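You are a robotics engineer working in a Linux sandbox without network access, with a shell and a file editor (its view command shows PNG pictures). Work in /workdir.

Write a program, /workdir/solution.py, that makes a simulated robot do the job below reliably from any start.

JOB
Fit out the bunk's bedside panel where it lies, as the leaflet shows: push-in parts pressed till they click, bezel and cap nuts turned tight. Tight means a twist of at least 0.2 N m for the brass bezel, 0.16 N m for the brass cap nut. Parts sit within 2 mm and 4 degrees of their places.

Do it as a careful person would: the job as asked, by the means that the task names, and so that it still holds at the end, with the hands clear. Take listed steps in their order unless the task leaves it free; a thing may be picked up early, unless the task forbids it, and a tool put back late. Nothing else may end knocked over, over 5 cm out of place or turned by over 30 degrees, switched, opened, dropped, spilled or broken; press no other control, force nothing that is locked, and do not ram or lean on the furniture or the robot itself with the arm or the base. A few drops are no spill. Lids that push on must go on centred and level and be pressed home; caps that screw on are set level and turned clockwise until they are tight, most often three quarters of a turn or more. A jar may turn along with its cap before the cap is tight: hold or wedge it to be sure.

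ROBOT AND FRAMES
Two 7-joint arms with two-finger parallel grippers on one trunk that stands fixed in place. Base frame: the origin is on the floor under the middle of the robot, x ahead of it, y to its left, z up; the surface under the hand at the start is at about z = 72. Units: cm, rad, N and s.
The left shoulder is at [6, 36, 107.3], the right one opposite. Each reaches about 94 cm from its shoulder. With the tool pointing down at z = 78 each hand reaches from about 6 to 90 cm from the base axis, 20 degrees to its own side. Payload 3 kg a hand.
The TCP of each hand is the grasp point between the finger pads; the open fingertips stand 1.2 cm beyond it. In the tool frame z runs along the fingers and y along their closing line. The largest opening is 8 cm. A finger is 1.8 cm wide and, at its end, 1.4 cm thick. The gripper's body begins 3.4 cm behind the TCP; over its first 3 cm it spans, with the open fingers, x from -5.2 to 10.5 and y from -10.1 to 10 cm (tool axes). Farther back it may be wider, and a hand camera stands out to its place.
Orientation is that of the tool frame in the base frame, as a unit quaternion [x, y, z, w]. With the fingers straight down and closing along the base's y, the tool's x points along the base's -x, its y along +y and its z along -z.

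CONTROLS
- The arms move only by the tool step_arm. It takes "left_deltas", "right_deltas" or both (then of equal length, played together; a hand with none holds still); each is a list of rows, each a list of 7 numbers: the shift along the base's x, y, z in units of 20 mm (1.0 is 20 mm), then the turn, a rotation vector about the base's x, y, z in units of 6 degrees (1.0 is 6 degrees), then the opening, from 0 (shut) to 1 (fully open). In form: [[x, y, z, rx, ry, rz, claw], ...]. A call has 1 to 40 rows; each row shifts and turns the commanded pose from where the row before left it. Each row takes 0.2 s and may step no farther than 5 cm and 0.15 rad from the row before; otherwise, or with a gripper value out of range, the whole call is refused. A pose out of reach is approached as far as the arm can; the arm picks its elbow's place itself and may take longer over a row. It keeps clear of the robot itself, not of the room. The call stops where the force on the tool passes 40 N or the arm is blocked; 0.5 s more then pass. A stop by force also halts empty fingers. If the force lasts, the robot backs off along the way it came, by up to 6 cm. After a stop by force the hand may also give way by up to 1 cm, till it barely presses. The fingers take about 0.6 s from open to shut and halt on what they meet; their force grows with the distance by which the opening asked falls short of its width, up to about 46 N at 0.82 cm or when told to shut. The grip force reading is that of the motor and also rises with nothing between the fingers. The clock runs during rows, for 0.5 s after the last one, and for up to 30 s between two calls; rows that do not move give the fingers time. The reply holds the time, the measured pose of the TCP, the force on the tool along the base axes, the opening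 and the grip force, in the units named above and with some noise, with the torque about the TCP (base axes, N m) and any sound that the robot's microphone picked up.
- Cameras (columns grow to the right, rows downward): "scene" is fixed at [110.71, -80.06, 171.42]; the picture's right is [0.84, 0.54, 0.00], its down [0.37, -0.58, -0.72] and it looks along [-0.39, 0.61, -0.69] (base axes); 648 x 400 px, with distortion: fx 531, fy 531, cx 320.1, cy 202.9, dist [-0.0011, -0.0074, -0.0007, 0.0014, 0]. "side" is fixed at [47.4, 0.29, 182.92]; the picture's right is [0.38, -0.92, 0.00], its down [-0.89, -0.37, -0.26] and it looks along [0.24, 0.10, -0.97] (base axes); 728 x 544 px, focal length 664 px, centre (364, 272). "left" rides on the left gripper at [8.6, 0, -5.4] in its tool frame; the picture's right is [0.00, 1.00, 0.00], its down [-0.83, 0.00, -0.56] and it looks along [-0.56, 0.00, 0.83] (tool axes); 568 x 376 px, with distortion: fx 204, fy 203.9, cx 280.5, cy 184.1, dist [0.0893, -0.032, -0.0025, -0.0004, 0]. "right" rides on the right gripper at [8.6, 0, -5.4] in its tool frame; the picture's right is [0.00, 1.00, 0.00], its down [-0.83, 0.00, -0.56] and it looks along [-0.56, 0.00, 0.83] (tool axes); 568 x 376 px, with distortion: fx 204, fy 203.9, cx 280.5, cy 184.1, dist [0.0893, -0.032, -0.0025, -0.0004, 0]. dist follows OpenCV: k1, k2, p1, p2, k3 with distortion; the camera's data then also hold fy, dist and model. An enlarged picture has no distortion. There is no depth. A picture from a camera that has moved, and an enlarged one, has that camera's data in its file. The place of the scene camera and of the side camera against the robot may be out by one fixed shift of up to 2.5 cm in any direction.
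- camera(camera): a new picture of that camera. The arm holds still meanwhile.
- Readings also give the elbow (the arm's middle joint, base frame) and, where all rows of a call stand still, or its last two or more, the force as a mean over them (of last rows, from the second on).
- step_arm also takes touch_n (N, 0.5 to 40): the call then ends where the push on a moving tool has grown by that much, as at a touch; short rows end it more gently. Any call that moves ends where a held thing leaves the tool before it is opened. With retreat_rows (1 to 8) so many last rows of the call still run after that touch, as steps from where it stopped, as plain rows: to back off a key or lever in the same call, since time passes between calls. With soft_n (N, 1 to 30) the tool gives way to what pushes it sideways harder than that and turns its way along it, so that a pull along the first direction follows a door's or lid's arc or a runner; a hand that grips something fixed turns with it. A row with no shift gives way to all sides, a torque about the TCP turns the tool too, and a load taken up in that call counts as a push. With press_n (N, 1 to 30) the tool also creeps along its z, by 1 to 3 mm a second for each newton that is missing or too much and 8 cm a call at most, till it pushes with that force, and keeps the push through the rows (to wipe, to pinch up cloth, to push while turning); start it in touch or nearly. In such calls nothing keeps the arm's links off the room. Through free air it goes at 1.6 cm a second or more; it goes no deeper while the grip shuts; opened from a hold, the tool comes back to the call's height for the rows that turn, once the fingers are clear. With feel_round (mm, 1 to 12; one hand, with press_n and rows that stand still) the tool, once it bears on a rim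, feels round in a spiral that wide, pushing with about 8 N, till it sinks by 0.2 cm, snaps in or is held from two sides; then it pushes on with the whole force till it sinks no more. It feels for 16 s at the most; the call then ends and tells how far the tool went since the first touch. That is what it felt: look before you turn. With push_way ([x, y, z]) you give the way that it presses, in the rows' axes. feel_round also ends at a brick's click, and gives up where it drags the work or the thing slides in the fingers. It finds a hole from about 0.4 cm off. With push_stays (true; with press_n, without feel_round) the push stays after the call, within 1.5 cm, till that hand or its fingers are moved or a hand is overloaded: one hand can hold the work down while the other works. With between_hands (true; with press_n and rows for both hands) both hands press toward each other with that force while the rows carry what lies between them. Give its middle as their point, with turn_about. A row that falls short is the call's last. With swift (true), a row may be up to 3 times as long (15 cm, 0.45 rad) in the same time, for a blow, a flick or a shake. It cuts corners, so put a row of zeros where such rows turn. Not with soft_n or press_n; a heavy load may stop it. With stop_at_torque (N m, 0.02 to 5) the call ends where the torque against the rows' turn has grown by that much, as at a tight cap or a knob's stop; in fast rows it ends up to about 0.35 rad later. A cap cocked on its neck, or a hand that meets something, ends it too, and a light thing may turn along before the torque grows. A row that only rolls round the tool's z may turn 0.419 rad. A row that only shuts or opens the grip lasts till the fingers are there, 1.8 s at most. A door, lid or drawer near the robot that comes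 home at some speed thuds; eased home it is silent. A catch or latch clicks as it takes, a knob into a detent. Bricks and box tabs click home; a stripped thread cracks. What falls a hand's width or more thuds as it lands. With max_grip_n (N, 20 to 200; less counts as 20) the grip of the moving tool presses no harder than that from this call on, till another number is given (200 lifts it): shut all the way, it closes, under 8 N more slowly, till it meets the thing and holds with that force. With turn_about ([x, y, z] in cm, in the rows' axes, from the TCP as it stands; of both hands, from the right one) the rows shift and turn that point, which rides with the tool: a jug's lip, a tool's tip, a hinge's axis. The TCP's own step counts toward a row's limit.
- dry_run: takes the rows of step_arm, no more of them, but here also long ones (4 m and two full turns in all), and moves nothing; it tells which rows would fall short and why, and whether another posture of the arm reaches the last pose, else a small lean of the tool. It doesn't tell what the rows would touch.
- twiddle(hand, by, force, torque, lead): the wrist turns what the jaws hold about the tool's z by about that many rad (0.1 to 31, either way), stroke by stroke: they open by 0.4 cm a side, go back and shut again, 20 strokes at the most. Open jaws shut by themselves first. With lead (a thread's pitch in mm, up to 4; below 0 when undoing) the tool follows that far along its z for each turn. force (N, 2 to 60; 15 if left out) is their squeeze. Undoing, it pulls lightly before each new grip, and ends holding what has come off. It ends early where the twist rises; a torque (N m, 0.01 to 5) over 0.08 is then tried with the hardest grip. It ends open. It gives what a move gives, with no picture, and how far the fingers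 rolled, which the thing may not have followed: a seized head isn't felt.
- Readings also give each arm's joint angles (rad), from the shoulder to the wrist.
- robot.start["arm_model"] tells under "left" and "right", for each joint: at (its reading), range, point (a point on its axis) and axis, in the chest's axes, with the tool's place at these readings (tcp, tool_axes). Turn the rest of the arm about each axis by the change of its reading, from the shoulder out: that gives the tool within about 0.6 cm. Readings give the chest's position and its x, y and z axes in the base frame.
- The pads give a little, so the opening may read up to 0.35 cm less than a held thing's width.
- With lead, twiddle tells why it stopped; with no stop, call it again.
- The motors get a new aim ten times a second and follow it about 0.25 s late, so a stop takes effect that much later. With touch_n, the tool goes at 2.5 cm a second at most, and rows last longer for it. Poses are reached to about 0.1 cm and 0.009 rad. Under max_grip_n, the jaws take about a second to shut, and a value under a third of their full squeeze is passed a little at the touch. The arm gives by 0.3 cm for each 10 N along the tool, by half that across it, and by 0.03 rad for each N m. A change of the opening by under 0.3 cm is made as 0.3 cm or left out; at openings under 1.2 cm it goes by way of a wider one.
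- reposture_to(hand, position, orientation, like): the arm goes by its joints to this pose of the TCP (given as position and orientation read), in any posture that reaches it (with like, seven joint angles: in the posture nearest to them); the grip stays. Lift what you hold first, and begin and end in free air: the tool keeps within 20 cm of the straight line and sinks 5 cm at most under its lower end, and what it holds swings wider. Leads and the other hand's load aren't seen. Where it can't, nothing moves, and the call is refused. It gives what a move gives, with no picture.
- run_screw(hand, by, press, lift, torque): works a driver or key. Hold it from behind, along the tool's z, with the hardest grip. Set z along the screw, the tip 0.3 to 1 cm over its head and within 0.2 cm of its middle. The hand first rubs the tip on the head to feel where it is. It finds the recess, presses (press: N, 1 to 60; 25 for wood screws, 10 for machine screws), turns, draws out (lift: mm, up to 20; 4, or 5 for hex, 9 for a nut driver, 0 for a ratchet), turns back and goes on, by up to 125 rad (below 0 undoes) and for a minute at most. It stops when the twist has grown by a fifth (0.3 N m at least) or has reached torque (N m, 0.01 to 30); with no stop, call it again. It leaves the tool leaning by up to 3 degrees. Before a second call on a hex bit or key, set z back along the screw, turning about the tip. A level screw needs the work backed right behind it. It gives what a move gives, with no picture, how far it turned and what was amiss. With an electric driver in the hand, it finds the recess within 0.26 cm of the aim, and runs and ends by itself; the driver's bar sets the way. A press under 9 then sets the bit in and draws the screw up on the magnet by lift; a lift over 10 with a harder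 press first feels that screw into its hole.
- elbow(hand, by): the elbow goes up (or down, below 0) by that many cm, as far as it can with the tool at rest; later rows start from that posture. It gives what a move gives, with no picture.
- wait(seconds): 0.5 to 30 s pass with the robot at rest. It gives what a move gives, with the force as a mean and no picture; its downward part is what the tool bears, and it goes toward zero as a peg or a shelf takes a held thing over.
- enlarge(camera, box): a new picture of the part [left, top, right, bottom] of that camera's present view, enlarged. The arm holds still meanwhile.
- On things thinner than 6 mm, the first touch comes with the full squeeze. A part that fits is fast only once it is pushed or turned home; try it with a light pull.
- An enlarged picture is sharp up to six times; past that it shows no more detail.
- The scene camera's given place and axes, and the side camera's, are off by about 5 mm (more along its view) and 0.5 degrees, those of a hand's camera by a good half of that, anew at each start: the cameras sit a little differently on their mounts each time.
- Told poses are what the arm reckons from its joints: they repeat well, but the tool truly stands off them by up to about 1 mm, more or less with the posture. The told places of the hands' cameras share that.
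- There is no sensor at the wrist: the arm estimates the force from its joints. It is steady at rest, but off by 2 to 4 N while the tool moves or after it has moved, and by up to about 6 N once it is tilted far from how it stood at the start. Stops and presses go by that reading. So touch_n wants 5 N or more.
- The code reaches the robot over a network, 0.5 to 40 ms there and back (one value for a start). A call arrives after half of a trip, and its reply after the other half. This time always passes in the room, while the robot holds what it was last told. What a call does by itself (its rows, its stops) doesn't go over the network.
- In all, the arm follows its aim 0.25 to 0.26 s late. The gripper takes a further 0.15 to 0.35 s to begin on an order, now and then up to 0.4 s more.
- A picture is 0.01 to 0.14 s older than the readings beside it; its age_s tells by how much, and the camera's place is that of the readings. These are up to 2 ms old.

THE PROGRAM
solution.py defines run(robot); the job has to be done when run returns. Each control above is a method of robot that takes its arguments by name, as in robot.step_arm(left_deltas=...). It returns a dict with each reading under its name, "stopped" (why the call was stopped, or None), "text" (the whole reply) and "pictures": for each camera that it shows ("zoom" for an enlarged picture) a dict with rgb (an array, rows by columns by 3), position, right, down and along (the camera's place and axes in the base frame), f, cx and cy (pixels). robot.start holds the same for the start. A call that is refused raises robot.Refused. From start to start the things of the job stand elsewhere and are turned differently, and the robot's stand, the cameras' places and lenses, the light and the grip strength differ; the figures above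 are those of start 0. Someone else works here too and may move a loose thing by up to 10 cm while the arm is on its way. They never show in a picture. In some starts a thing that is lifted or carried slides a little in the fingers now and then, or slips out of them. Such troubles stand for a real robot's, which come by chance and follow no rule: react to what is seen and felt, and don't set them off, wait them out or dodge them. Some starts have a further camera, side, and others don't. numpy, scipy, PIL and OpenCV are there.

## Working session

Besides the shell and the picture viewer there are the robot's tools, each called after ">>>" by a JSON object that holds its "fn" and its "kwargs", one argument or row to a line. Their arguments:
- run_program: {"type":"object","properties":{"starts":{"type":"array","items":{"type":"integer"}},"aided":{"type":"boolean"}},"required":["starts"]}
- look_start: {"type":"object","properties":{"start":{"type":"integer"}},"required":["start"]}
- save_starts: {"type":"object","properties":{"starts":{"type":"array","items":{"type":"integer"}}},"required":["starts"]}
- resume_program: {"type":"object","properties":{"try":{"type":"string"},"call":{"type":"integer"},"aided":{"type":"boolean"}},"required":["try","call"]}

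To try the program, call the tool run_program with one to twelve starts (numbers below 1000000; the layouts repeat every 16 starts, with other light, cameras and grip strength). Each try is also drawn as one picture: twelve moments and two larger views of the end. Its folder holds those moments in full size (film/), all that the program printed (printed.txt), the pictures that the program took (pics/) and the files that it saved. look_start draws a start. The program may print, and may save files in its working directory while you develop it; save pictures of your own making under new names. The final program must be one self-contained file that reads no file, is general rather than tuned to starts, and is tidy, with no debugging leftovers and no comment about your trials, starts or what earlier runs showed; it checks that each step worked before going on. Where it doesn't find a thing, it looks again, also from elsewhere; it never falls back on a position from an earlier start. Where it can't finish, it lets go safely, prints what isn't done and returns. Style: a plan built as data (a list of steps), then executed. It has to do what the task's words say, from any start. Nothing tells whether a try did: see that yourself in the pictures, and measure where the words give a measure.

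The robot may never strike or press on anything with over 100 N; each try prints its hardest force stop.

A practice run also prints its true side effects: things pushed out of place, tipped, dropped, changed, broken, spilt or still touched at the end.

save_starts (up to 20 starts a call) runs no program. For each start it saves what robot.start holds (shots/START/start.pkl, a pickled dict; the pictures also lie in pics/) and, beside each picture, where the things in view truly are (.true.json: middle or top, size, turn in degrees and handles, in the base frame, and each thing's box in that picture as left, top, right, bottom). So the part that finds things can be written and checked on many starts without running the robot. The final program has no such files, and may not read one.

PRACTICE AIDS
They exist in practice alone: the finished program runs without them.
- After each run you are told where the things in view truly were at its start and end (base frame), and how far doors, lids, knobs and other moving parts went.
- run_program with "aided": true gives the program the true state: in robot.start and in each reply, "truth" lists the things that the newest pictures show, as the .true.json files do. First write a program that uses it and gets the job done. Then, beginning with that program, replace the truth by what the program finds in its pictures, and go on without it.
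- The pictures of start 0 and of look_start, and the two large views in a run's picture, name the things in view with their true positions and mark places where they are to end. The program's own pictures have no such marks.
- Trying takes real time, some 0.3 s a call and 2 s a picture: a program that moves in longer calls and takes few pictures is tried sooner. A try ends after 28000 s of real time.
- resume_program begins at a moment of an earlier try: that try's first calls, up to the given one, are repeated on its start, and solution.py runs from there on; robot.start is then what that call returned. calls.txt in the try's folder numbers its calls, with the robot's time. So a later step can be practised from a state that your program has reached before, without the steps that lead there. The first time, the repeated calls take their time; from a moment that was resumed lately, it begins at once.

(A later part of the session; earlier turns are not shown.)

```bash
cd /workdir; ls; wc -l src/*.py; grep -nE "TROUBLE|^MOVE|LOCATE|SLID|SEARCH" runs/044_start131/log.txt | cut -c1-220 | head -70
```

```text
dev
keep
pics
runs
shots
solution.py
src
start0
   280 src/a_geom.py
   148 src/b_parts.py
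    41 src/b_plan.py
   260 src/c_vision.py
   350 src/d_world.py
   182 src/e_arm.py
   384 src/f_planner.py
   201 src/g_bench.py
   174 src/h_hands.py
   331 src/i_fitting.py
  2351 total
116:MOVE mounting frame r g[-0.   -0.    4.05] w4.40 | [ 65.87 -60.87  75.97] y-0.4 t-0.0 r-0.0 -> SEAT [ 77.51 -17.5   76.48] y-90.0 t0.0 r0.0 cost 6.0
129:TROUBLE in enter : the mounting frame slipped out of the fingers
146:LOCATE mounting frame views[45, 46, 47] spot[ 66.64 -65.01  73.92] -> [ 66.6  -65.07  74.01] up[-0.    0.98  0.2 ] x-6 z-96 score95.5 cover0.96 q0.82 11.1s
147:MOVE mounting frame r g[1.3 0.  1.7] w3.40 | [ 67.89 -65.2   74.01] y-5.6 t-0.2 r-11.4 -> put [ 71.82 -24.51  77.09] y0.0 t0.0 r-9.7 cost 23.3
187:MOVE mounting frame r g[4.71 0.3  3.6 ] w1.18 | [ 75.22 -26.38  77.86] y-90.2 t-50.2 r0.0 -> put [ 61.31 -46.81  75.53] y90.0 t30.0 r-0.0 cost 14.7
198:TROUBLE in carry : the fingers met something beside the mounting frame
215:LOCATE mounting frame views[56, 57, 58] spot[ 70.46 -24.38  77.07] -> [ 70.43 -24.38  77.1 ] up[-0.01  0.98  0.19] x1 z-89 score105.8 cover0.96 q0.86 10.6s
216:MOVE mounting frame r g[4.71 0.3  3.6 ] w1.18 | [ 75.16 -26.13  77.71] y90.5 t49.3 r0.5 -> put [ 61.31 -46.81  75.53] y-90.0 t-30.0 r0.0 cost 14.9
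227:TROUBLE in carry : the fingers met something beside the mounting frame
246:LOCATE mounting frame views[63, 64, 65] spot[ 70.47 -24.1   77.09] -> [ 70.41 -24.25  77.03] up[-0.    0.98  0.18] x1 z-89 score105.8 cover0.96 q0.86 10.8s
247:MOVE mounting frame r g[4.71 0.3  3.6 ] w1.18 | [ 75.16 -25.95  77.66] y-88.8 t-49.4 r-0.3 -> put [ 61.31 -46.81  75.53] y90.0 t30.0 r-0.0 cost 17.8
258:TROUBLE in carry : the fingers met something beside the mounting frame
275:LOCATE mounting frame views[70, 71, 72] spot[ 70.45 -24.15  77.08] -> [ 70.45 -24.19  77.06] up[-0.01  0.98  0.18] x2 z-88 score105.6 cover0.96 q0.86 10.6s
276:MOVE mounting frame r g[4.71 0.3  3.6 ] w1.18 | [ 75.21 -25.87  77.67] y-88.5 t-49.6 r-0.3 -> put [ 61.31 -46.81  75.53] y90.0 t30.0 r-0.0 cost 20.8
287:TROUBLE in carry : the fingers met something beside the mounting frame
304:LOCATE mounting frame views[77, 78, 79] spot[ 70.47 -24.03  77.07] -> [ 70.44 -24.01  77.1 ] up[-0.01  0.98  0.18] x2 z-88 score104.6 cover0.95 q0.85 11.0s
305:MOVE mounting frame r g[4.71 0.3  3.6 ] w1.18 | [ 75.22 -25.64  77.7 ] y-88.0 t-49.7 r-0.4 -> put [ 61.31 -46.81  75.53] y90.0 t30.0 r-0.0 cost 20.8
316:TROUBLE in carry : the fingers met something beside the mounting frame
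333:LOCATE mounting frame views[84, 85, 86] spot[ 70.47 -23.95  77.08] -> [ 70.43 -23.98  77.03] up[-0.01  0.98  0.18] x2 z-88 score106.3 cover0.95 q0.87 11.1s
334:MOVE mounting frame r g[4.71 0.3  3.6 ] w1.18 | [ 75.21 -25.6   77.64] y-87.8 t-49.6 r-0.3 -> put [ 61.31 -46.81  75.53] y90.0 t30.0 r-0.0 cost 23.8
345:TROUBLE in carry : the fingers met something beside the mounting frame
362:LOCATE mounting frame views[91, 92, 93] spot[ 70.46 -23.86  77.08] -> [ 70.45 -23.85  77.06] up[-0.01  0.98  0.18] x3 z-87 score106.7 cover0.95 q0.87 12.0s
363:MOVE mounting frame r g[ 1.3 -0.   1.7] w3.40 | [ 71.74 -23.79  77.05] y-177.3 t0.4 r10.5 -> put [ 69.22 -24.51  77.09] y0.0 t0.0 r9.6 cost 23.1
386:MOVE mounting frame r g[4.71 0.3  3.6 ] w1.18 | [ 65.79 -22.75  77.61] y89.7 t-50.3 r-0.4 -> put [ 61.31 -46.81  75.53] y90.0 t30.0 r-0.0 cost 14.8
397:TROUBLE in carry : the fingers met something beside the mounting frame
414:LOCATE mounting frame views[101, 102, 103] spot[ 70.41 -24.79  77.08] -> [ 70.42 -24.78  77.09] up[0.01 0.98 0.18] x-179 z90 score102.5 cover0.95 q0.84 11.1s
415:MOVE mounting frame r g[4.71 0.3  3.6 ] w1.18 | [ 65.7  -23.01  77.77] y90.7 t-49.3 r0.4 -> put [ 61.31 -46.81  75.53] y90.0 t30.0 r-0.0 cost 17.7
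426:TROUBLE in carry : the fingers met something beside the mounting frame
443:LOCATE mounting frame views[108, 109, 110] spot[ 70.39 -25.02  77.1 ] -> [ 70.4  -24.97  76.97] up[0.   0.98 0.18] x-179 z91 score104.0 cover0.95 q0.85 11.5s
444:MOVE mounting frame r g[4.71 0.3  3.6 ] w1.18 | [ 65.65 -23.25  77.63] y91.4 t-49.5 r0.2 -> put [ 61.31 -46.81  75.53] y90.0 t30.0 r-0.0 cost 20.7
455:TROUBLE in carry : the fingers met something beside the mounting frame
472:LOCATE mounting frame views[115, 116, 117] spot[ 70.37 -25.15  77.08] -> [ 70.38 -25.12  77.08] up[0.01 0.98 0.18] x-178 z92 score102.7 cover0.95 q0.84 10.9s
473:MOVE mounting frame r g[4.71 0.3  3.6 ] w1.18 | [ 65.63 -23.45  77.76] y91.9 t-49.5 r0.5 -> put [ 61.31 -46.81  75.53] y90.0 t30.0 r-0.0 cost 20.8
484:TROUBLE in carry : the fingers met something beside the mounting frame
501:LOCATE mounting frame views[122, 123, 124] spot[ 70.35 -25.15  77.08] -> [ 70.4  -25.13  77.09] up[0.   0.98 0.18] x-177 z93 score103.2 cover0.95 q0.84 11.6s
502:MOVE mounting frame r g[4.71 0.3  3.6 ] w1.18 | [ 65.61 -23.56  77.75] y93.0 t-49.6 r0.2 -> put [ 61.31 -46.81  75.53] y90.0 t30.0 r-0.0 cost 20.7
513:TROUBLE in carry : the fingers met something beside the mounting frame
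530:LOCATE mounting frame views[129, 130, 131] spot[ 70.39 -25.11  77.08] -> [ 70.4  -25.09  77.05] up[0.01 0.98 0.19] x-177 z93 score104.1 cover0.95 q0.84 11.4s
531:MOVE mounting frame r g[1.3 0.  1.7] w3.40 | [ 69.1  -25.16  77.06] y3.1 t-0.4 r10.7 -> put [ 69.22 -24.51  77.09] y0.0 t0.0 r9.6 cost 22.7
554:MOVE mounting frame r g[4.71 0.3  3.9 ] w1.18 | [ 65.78 -22.46  77.83] y89.9 t-50.4 r-0.1 -> put [ 61.31 -46.81  75.83] y90.0 t30.0 r-0.0 cost 17.9
565:TROUBLE in carry : the fingers met something beside the mounting frame
```

```bash
cd /workdir; grep -nE "TROUBLE|^MOVE|SLID|SEARCH|STATE" runs/044_start129/log.txt | cut -c1-200 | tail -60; cat dev/ls.sh
```

```text
150:TROUBLE in carry : the peg was not gripped
168:MOVE mounting frame l g[ 4.71 -0.15  3.9 ] w1.18 | [ 57.91 -10.24  75.88] y-6.0 t-0.0 r-0.0 -> SEAT [77.27  2.71 76.36] y179.9 t-0.0 r-0.0 cost 9.9
227:STATE s1 after call 138
229:MOVE light can l g[0.  0.  4.1] w4.60 | [61.86 40.44 76.09] y-60.0 t-0.1 r0.0 -> SEAT [76.97 26.92 76.81] y-90.1 t-0.0 r0.0 cost 5.9
243:TROUBLE in enter : the light can slipped out of the fingers
261:MOVE light can l g[-0.52 -0.3   4.1 ] w4.60 | [71.52 31.2  79.11] y-37.3 t16.1 r0.3 -> put [70.46 25.03 79.21] y89.9 t-60.0 r-0.0 cost 13.3
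272:TROUBLE in carry : the light can was not gripped
282:SEARCH light can
295:MOVE light can l g[0.  0.  4.1] w4.60 | [71.32 31.44 78.33] y-36.9 t17.9 r-0.1 -> put [70.46 24.43 79.21] y89.9 t-60.0 r-0.0 cost 13.5
319:MOVE light can l g[0.  0.  4.1] w4.60 | [70.54 24.41 79.25] y-45.5 t0.1 r-0.0 -> SEAT [76.97 26.92 76.81] y-90.1 t-0.0 r0.0 cost 5.7
362:STATE s2 after call 229
364:MOVE rocker insert r g[0.9 0.  1.8] w2.40 | [ 65.25 -35.77  73.66] y106.5 t30.0 r0.1 -> put [63.37 -0.34 76.91] y-60.1 t-60.0 r0.0 cost 12.1
392:MOVE rocker insert l g[0.  0.  3.3] w1.60 | [62.94  0.45 78.39] y29.7 t-0.1 r-0.0 -> SEAT [77.44 10.44 77.16] y-0.1 t0.0 r0.0 cost 5.4
440:STATE s3 after call 275
442:MOVE charging insert r g[ 0.9 -0.   1.8] w2.00 | [ 72.76 -19.86  73.87] y86.4 t30.0 r0.1 -> put [63.37 -0.34 76.91] y-60.1 t-60.0 r0.0 cost 11.9
473:MOVE charging insert l g[-0.   0.   3.3] w2.00 | [62.86  0.44 78.38] y-59.8 t0.2 r0.3 -> SEAT [77.43  7.63 77.16] y-90.1 t-0.0 r0.0 cost 5.5
524:STATE s4 after call 323
526:MOVE dimmer insert r g[ 0.9 -0.   1.8] w2.36 | [ 64.38 -29.43  74.04] y85.9 t-45.0 r0.0 -> put [69.55 16.93 76.91] y-0.1 t45.0 r0.0 cost 12.6
555:MOVE dimmer insert l g[0.  0.  3.3] w2.36 | [70.36 17.03 78.39] y179.9 t0.3 r0.3 -> SEAT [77.43  4.52 77.16] y-90.1 t-0.0 r0.0 cost 5.6
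602:STATE s5 after call 369
604:MOVE lamp module l g[-0.   0.   3.1] w4.00 | [67.93 55.66 75.06] y-75.0 t-0.1 r0.0 -> SEAT [76.97 26.92 77.81] y-90.1 t-0.0 r0.0 cost 6.1
648:STATE s6 after call 397
650:MOVE switch cover l g[0.   0.   1.55] w5.20 | [68.4  -9.56 73.5 ] y-122.6 t0.0 r-0.1 -> SEAT [77.43  7.42 76.66] y-90.1 t-0.0 r0.0 cost 5.9
691:STATE s7 after call 422
693:MOVE opal lens l g[0.   0.   1.55] w4.60 | [58.52 49.08 73.49] y90.0 t-0.1 r-0.0 -> SEAT [76.97 26.92 78.26] y-90.1 t-0.0 r0.0 cost 6.8
735:STATE s8 after call 448
737:MOVE dimmer knob r g[0.  0.  1.7] w2.20 | [ 64.1  -20.65  73.66] y-75.0 t-15.0 r-0.0 -> SEAT [77.43  4.52 78.51] y179.9 t-15.0 r-0.0 cost 8.4
779:STATE s9 after call 474
781:MOVE brass bezel l g[-0.4  -0.11  2.59] w5.80 | [92.85 45.14 74.55] y-165.0 t-37.5 r-0.0 -> put [65.72 54.73 74.55] y134.9 t-37.4 r-0.0 cost 12.8 ROUGH
805:MOVE brass bezel l g[-0.   0.   1.8] w5.80 | [66.15 54.51 73.99] y-45.0 t0.3 r-0.0 -> SEAT [76.97 26.92 77.21] y-90.1 t-0.0 r0.0 cost 5.6
847:STATE s10 after call 520
849:MOVE left ledge bracket l g[-0.   0.   4.5] w6.50 | [75.99 53.36 78.36] y-90.3 t-0.0 r0.0 -> SEAT [65.22 31.44 79.61] y-90.1 t-0.0 r0.0 cost 4.7
891:STATE s11 after call 546
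893:MOVE right ledge bracket l g[-0.   0.   4.5] w6.50 | [75.94 43.36 78.36] y-90.3 t-0.0 r0.0 -> SEAT [65.19 11.44 79.61] y-90.1 t-0.0 r0.0 cost 4.7
934:STATE s12 after call 571
936:MOVE ledge board l g[2.5 0.  3.5] w1.00 | [83.45 45.83 75.86] y89.7 t0.0 r-0.0 -> SEAT [63.21 23.94 78.61] y-90.1 t-0.0 r0.0 cost 5.2
971:SLID ledge board [0.2  0.   1.78] [  0.04 -12.34  -0.29]
994:SLID ledge board [0.29 0.01 1.34] [-0.05  8.09  0.19]
1040:SEARCH ledge board
1065:MOVE ledge board l g[0.   1.15 2.5 ] w5.00 | [65.47 20.95 76.75] y87.3 t-15.0 r0.0 -> put [58.01 54.45 73.61] y89.9 t-15.0 r-0.0 cost 27.8
1069:TROUBLE in sight : the ledge board is not where it was
1087:SEARCH ledge board
1111:MOVE ledge board l g[-2.5 -0.   3.5] w1.00 | [68.7  25.79 78.61] y-94.0 t-0.0 r0.1 -> SEAT [63.21 23.94 78.61] y-90.1 t-0.0 r0.0 cost 4.9
1115:TROUBLE in sight : the ledge board is not where it was
1125:SEARCH ledge board
1149:SEARCH ledge board
1174:MOVE ledge board l g[0.   1.15 2.5 ] w5.00 | [65.83 20.77 76.76] y-91.7 t-0.0 r0.0 -> put [66.01 54.44 73.61] y-90.1 t-0.0 r0.0 cost 27.4
1178:TROUBLE in sight : the ledge board is not where it was
1196:SEARCH ledge board
1221:MOVE ledge board l g[0.   1.15 2.5 ] w5.00 | [65.78 21.16 76.75] y88.0 t-30.0 r-0.0 -> put [59.   46.02 81.61] y-150.1 t60.0 r-0.0 cost 23.4
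1225:TROUBLE in sight : the ledge board is not where it was
1240:SEARCH ledge board
1264:SEARCH ledge board
1289:MOVE ledge board l g[-0.    1.15  2.5 ] w5.00 | [65.87 20.87 76.76] y88.7 t-15.0 r-0.0 -> put [58.01 54.45 73.61] y89.9 t-15.0 r-0.0 cost 27.8
1293:TROUBLE in sight : the ledge board is not where it was
1311:SEARCH ledge board
1327:MOVE ledge board l g[0.   1.15 2.5 ] w5.00 | [65.88 20.93 76.76] y88.5 t-30.0 r-0.0 -> put [59.   46.02 81.61] y-150.1 t60.0 r-0.0 cost 23.4
1331:TROUBLE in sight : the ledge board is not where it was
1343:SEARCH ledge board
1470:TROUBLE in find : the ledge board is nowhere to be seen
#!/bin/bash
# ls.sh run from to [width]
sed -n "$2,$3p" /workdir/runs/$1/log.txt | sed "s/ M\[[^]]*\]//; s/, 'push_way': \[0, 0, -1\]//; s/  */ /g; s/the commanded pose.*//" | cut -c1-${4:-170}
```

```bash
cd /workdir; cat src/i_fitting.py
```

```text
# ------------------------------------------------------------------ fitting

LIGHTLY, FIRMLY = ({"push_way": [0, 0, -1], "soft_n": soft} for soft in (3, 6))
ENTERED = 0.33  # from this depth on, a part is past the lead-in of its hole


class Fitting(Hands):
    """Puts parts into their seats and makes them fast."""

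    @property
    def clicked(self):
        return self.catches[-1:] == [True]

    @property
    def unlatched(self):
        return self.catches[-1:] == [False]

    def enter(self, arm, move):
        """Lowers the held part into its hole with a light touch.

        Gives the tool's pose with the part at its goal, and whether the hand has room to go that far.
        """
        place, part = move.place, arm.held
        if move.entered:
            return move.goal @ inv(arm.grip), True
        for _ in range(3):
            tool = self.line_up(arm, move)
            (room,), _ = Heights(self.world, [part]).room(arm, tool[None], move.width, move.width)
            if place.travel + room < place.hold - 0.25:
                raise Trouble(f"the {part.name} cannot be put in with this grip")
            lowest = raised(tool, max(-room - 0.1, 0))
            pushed = place.step and place.step.how == "click" and room > -0.3
            enough = tool[2, 3] + place.travel - (ENTERED if pushed else 0.8 * place.hold)
            for attempt in (lambda: arm.go(lowest, stride=0.4, touch_n=8),
                            lambda: arm.stay(8, press_n=8, **LIGHTLY),
                            lambda: arm.stay(4, press_n=10, feel_round=3, push_way=[0, 0, -1])):
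                attempt()
                if not arm.gripping:
                    raise Slip(f"the {part.name} slipped out of the fingers")
                if arm.pose[2, 3] < enough:
                    return tool, room > -0.3
            self.ease(arm)
            self.reach(arm, raised(arm.pose, max(tool[2, 3] + place.travel + 1 - arm.pose[2, 3], 1)))
        raise Trouble(f"the {part.name} did not go into its hole")

    @staticmethod
    def ease(arm):
        """Takes the push off, so that the arm does not spring when it lets go."""
        arm.stay(6, press_n=3, **LIGHTLY)

    def push(self, arm, home, twist=0.0, ramp=0.15):
        """Presses straight down, ever harder, until a click is heard, and eases off again.

        The arm yields sideways under the load, which wedges a tall part, so it works round the line through home.
        """
        def rock(force, radius):
            p, R = np.r_[home[:2, 3], arm.pose[2, 3]], home[:3, :3]
            circle = [pose(p + turn(Z, a) @ (radius, 0, 0), turn(Z, twist * np.sin(np.radians(a))) @ R)
                      for a in range(0, 720, 45)]
            pause = [pose(p, R)] * 2
            arm.follow(arm.way(arm.pose, pause[0]) + pause + circle + pause, press_n=force, **FIRMLY)

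        for attempt in (lambda: arm.stay(9, press_n=20, **FIRMLY), lambda: rock(25, 0.1), lambda: rock(30, 0.25),
                        lambda: arm.go(raised(arm.pose, -3 * ramp), stride=ramp, rest=3)):
            if not self.clicked:
                attempt()
        self.ease(arm)

    def lay(self, arm, goal):
        """Presses the held part down gently until it is at its height or sinks no more."""
        for force in (8, 8, 12):
            if arm.held.pose[2, 3] > goal[2, 3] + 0.1:
                arm.stay(10, press_n=force, **LIGHTLY)
        self.ease(arm)

    def pressing(self, part, step):
        """The cost, the arm and the pose in which fingertips best press on a part in its seat."""
        height, opening = step.press
        top, options = apply(self.world.panel.pose @ step.seat, (0, 0, height)), []
        heights = Heights(self.world, [part])
        for arm, yaw, tilt in itertools.product(self.arms, range(0, 360, 30 if part.kind.round else 180), (0, 12, -12)):
            tool = pointing(top + 1.2 * Z, heading(part.pose[:3, 0]) + yaw, tilt)
            (room,), (crowding,) = heights.room(arm, tool[None], opening, opening)
            cost = arm.posture(tool).cost + crowding + 0.2 * abs(tilt) + 20 * max(-room, 0) + 0.5 * arm.parked
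            options.append((cost, arm, tool))
        return min(options, key=lambda option: option[0])

    def press_home(self, part, step, ramp=0.15):
        """Presses a part that stands in its hole with the fingertips; gives the arm that did it."""
        _, arm, tool = self.pressing(part, step)
        above = raised(tool, max(apply(part.pose, (0, 0, step.press[0]))[2] + 2.2 - tool[2, 3], 1.0))
        self.travel(arm, above, step.press[1])
        arm.go(raised(tool, -0.1), stride=0.4, touch_n=8)
        if step.how == "click" or self.unlatched:
            self.push(arm, tool, ramp=ramp)
        else:
            arm.stay(10, press_n=12, **FIRMLY)
            self.ease(arm)
        self.reach(arm, raised(tool, 4))
        return arm

    def latch_again(self, spot):
        """Presses on the fitted parts near a spot until the catch that was heard to let go has taken again."""
        near = [(part, part.step) for part in self.world.parts
                if part.fitted and part.step.press and norm(part.middle - spot) < 7]
        for cost, part, step in sorted(((self.pressing(*pair)[0], *pair) for pair in near), key=lambda row: row[0]):
            if self.unlatched and cost < 12:
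                self.press_home(part, step)

    def tighten(self, arm, move, home):
        """Turns the held part, which stands on its thread, until it is tight and down; undoes it if it binds."""
        part, step = arm.held, move.place.step
        height, tool = arm.pose[2, 3] - home[2, 3], home @ arm.grip @ move.grasp
        arm.held, part.pose = None, move.goal

        def twiddle(by):
            """Gives why the turning stopped, if it did."""
            reply = arm.call("twiddle", hand=arm.name, by=by, force=20, torque=1.5 * step.torque,
                             lead=step.pitch * np.sign(by))
            arm.asked = move.gap
            return "".join(re.findall(r"^stopped.*", reply["text"], re.MULTILINE))

        def come_back(above):
            self.travel(arm, raised(tool, np.clip(above, 0, step.travel)), move.gap)

        if np.abs(tool - home).max() > 0.1:
            arm.stay(4, move.gap)
            self.reach(arm, raised(tool, height))
        for _ in range(12):
            loose, stop = self.unlatched, twiddle(31)
            height = arm.pose[2, 3] - tool[2, 3]
            if "rose to the torque" in stop:
                self.let_go(arm, part, move.gap)
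                if self.seated(arm, part, step):
                    return
                come_back(part.pose[2, 3] - move.goal[2, 3])
                twiddle(-7)
            elif loose and self.unlatched:
                self.let_go(arm, part, move.gap)
                self.latch_again(part.middle)
                come_back(0.3)
            elif stop and "off its thread" not in stop:
                self.let_go(arm, part, move.gap)
                arm.strayed = True  # a fresh posture gives the wrist room again
                come_back(height)
            elif height < -0.25:
                arm.stay(4, move.gap)
                self.reach(arm, raised(arm.pose, -height))
        self.let_go(arm, part, move.gap)
        raise DeadEnd(f"the {part.name} does not screw down tight")

    def seated(self, arm, part, step):
        """Looks at a part that was let go at its seat, and corrects its pose; gives whether it is down."""
        world = self.world
        self.reach(arm, Heights(world).clear_above(arm, arm.pose, 2))
        arm.stay(2, OPEN)
        if part.shape.radius > 8:  # the height of a long part shows only from the side
            arm = self.nearest_arm(part.middle)
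            self.travel(arm, Heights(world).clear_above(arm, pointing(part.middle + [3, 0, 6], 0, 12), 0), OPEN)
        seat = min(Place(world.panel.pose @ step.seat, step=step).poses(part.kind), key=lambda T: norm(T - part.pose).sum())
        view = arm.zoom(np.vstack([apply(T, part.shape.corners) for T in (seat, part.pose)]), 1.5)
        correction = self.check_place(view, world.panel, seat[:3, 3], 0.1)
        others = [body.at(correction @ body.pose) for body in world.bodies([part])]
        down, loose = (Fitter([view], [part.at(correction @ T)], others, pose(T[:3, 3]), twist_spread(*sigma)).best()
                       for T, sigma in ((seat, ((0.05, 0.05, 0.15), (1, 1, 0.5))), (part.pose, ((0.15, 0.15, 0.5), 3))))
        part.pose = inv(correction) @ loose.move @ correction @ part.pose
        agree = norm(apply(part.pose, part.shape.corners) - apply(seat, part.shape.corners)).max() < 0.3
        if down.quality > 0.4 and down.twist[2] < 0.25 and (agree or down.evidence > loose.evidence - 0.1 * down.length):
            part.pose = seat
            return True
        if loose.quality < 0.35:
            raise Trouble(f"the {part.name} is not in its seat")
        return False

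    def fit(self, arm, move):
        """Puts the held part into its seat and makes it fast; gives whether it is."""
        part, step = arm.held, move.place.step
        self.catches.clear()
        try:
            home, all_the_way = self.enter(arm, move)
            arm.stay(2, max_grip_n=FULL_GRIP)
            if step.how == "screw":
                self.tighten(arm, move, home)
                return True
            if all_the_way and step.how == "click":
                self.push(arm, home, 8.0 * part.kind.round)
            elif all_the_way:
                self.lay(arm, move.goal)
        except Slip:
            if step.how == "screw" or norm((part.pose - move.goal)[:3, 3]) > step.travel + 0.7:
                raise
            part.pose = raised(move.goal, 0.3)  # it was over its hole, and has most likely dropped in
        self.let_go(arm, part, move.gap)
        down = self.seated(arm, part, step)
        for ramp in (0.15, 0.3, 0.45):
            if down and (self.clicked or step.how == "lay"):
                return True
            down = self.seated(self.press_home(part, step, ramp), part, step)
            if angle_between(part.pose[:3, 2], Z) > 6:
                break
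        if not down:
            self.examine(part, part.middle)
        elif step.how == "click" and not self.clicked:
            print(f"The {part.name} is down, but no click was heard.")
        return down


class Assembly(Fitting):
    """Works through the plan, and starts a step afresh where it goes wrong."""

    def coming(self, steps):
        """The parts of some steps as they will sit."""
        return [Body(step.part, KINDS[step.part].shape, "", self.world.panel.pose @ step.seat) for step in steps]

    def aside(self, part, steps):
        """A move that takes the part of a later step to a place where it can wait."""
        n = [step.part for step in steps].index(part.name)
        return Planner(self.world, self.arms, part, steps[n], self.coming(steps[:n])).plan(aside=True)

    def make_room(self, steps):
        """A move that frees the part of a later step where the first step would shut it in."""
        world, coming = self.world, self.coming(steps[:1])
        for part in world.loose():
            if part.pose is not None and part.name != steps[0].part and apart(part, coming[0]) < 13:
                if np.isinf(Planner(world, self.arms, part, steps[0], coming).grip_cost()):
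                    if move := self.aside(part, steps) or Planner(world, self.arms, part, steps[0]).drag():
                        return move
        return None

    def unblock(self, part, steps):
        """A move that takes away a loose part which bars the way to another."""
        near = [other for other in self.world.loose() if other is not part and other.pose is not None]
        for other in sorted(near, key=lambda other: apart(part, other))[:3]:
            if Planner(self.world, self.arms, part, steps[0], gone=[other]).plan():
                return self.aside(other, steps)
        return None

    def next_move(self, steps):
        """The move to make for the first of these steps."""
        parts = self.find(self.world.loose(steps[0].part))
        planners = [Planner(self.world, self.arms, part, steps[0]) for part in parts]
        for way in (Planner.plan, lambda planner: self.unblock(planner.part, steps), Planner.drag):
            if move := cheapest(map(way, planners)):
                return move
        for planner in planners:
            planner.part.forget()
        raise Trouble(f"there is no way to grip the {steps[0].part}")

    def carry(self, move):
        """Makes one move; gives whether its part is home after it."""
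        arm, part = move.arm, move.part
        if not move.width:
            self.drag(move)
        elif not self.pick(move):
            return False
        elif move.place.step:
            part.step = move.place.step if self.fit(arm, move) else None
        elif move.place.host:
            self.enter(arm, move)
            self.lay(arm, move.goal)
            self.let_go(arm, part, move.gap)
            part.pose = move.goal
        else:
            self.put_down(arm, move)
        return part.fitted

    def recover(self, move):
        """Gets the hand free after a trouble, putting down what it still holds, and looks for the part anew."""
        arm = move.arm
        arm.stay(10)  # fingers that have lost their part take that long to shut
        if arm.held and arm.gripping:
            self.set_aside(move)
        else:
            arm.held = None
            arm.stay(3, max(arm.asked, move.gap))
        self.look_again(arm, move.part)

    def set_aside(self, move):
        """Puts the held part down wherever its grip allows."""
        arm = move.arm
        self.reach(arm, raised(arm.pose, 2))
        with suppress(Trouble):
            self.check_grip(arm, arm.zoom(apply(arm.held.pose, arm.held.shape.corners), 0.9))
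        self.put_down(arm, Planner(self.world, self.arms, move.part, PLAN[0]).somewhere(move))

    def complete(self, steps):
        """Does the first of these steps."""
        trouble, misfits = None, 0
        for _ in range(16):
            try:
                if self.unfinished:
                    self.recover(self.unfinished)
                self.unfinished = None
                move = self.unfinished = self.make_room(steps) or self.next_move(steps)
                home, self.unfinished = self.carry(move), None
                if home:
                    return self.latch_again(move.part.middle)
                misfits += bool(move.place.step)
                if misfits > 3:
                    raise DeadEnd(f"the {move.part.name} does not go home")
            except Trouble as latest:
                if isinstance(latest, DeadEnd) or str(latest) == str(trouble) and not self.unfinished:
                    raise
                trouble = latest
        raise trouble or Trouble(f"the {steps[0].part} does not get to its seat")

    def stand_back(self):
        """Puts down what is still held and takes both hands away."""
        for _ in range(3):
            with suppress(Trouble):
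                if self.unfinished and self.unfinished.arm.held:
                    self.set_aside(self.unfinished)
        for arm in self.busy_first:
            with suppress(Trouble):
                self.park(arm)


def run(robot):
    assembly, todo = Assembly(robot), list(PLAN)
    try:
        assembly.survey()
        while todo:
            assembly.complete(todo)
            del todo[0]
    except Trouble as trouble:
        print(f"Stopped, because {trouble}. Not fitted: {', '.join(step.part for step in todo)}.")
    else:
        print("The panel is fitted out.")
    assembly.stand_back()
```

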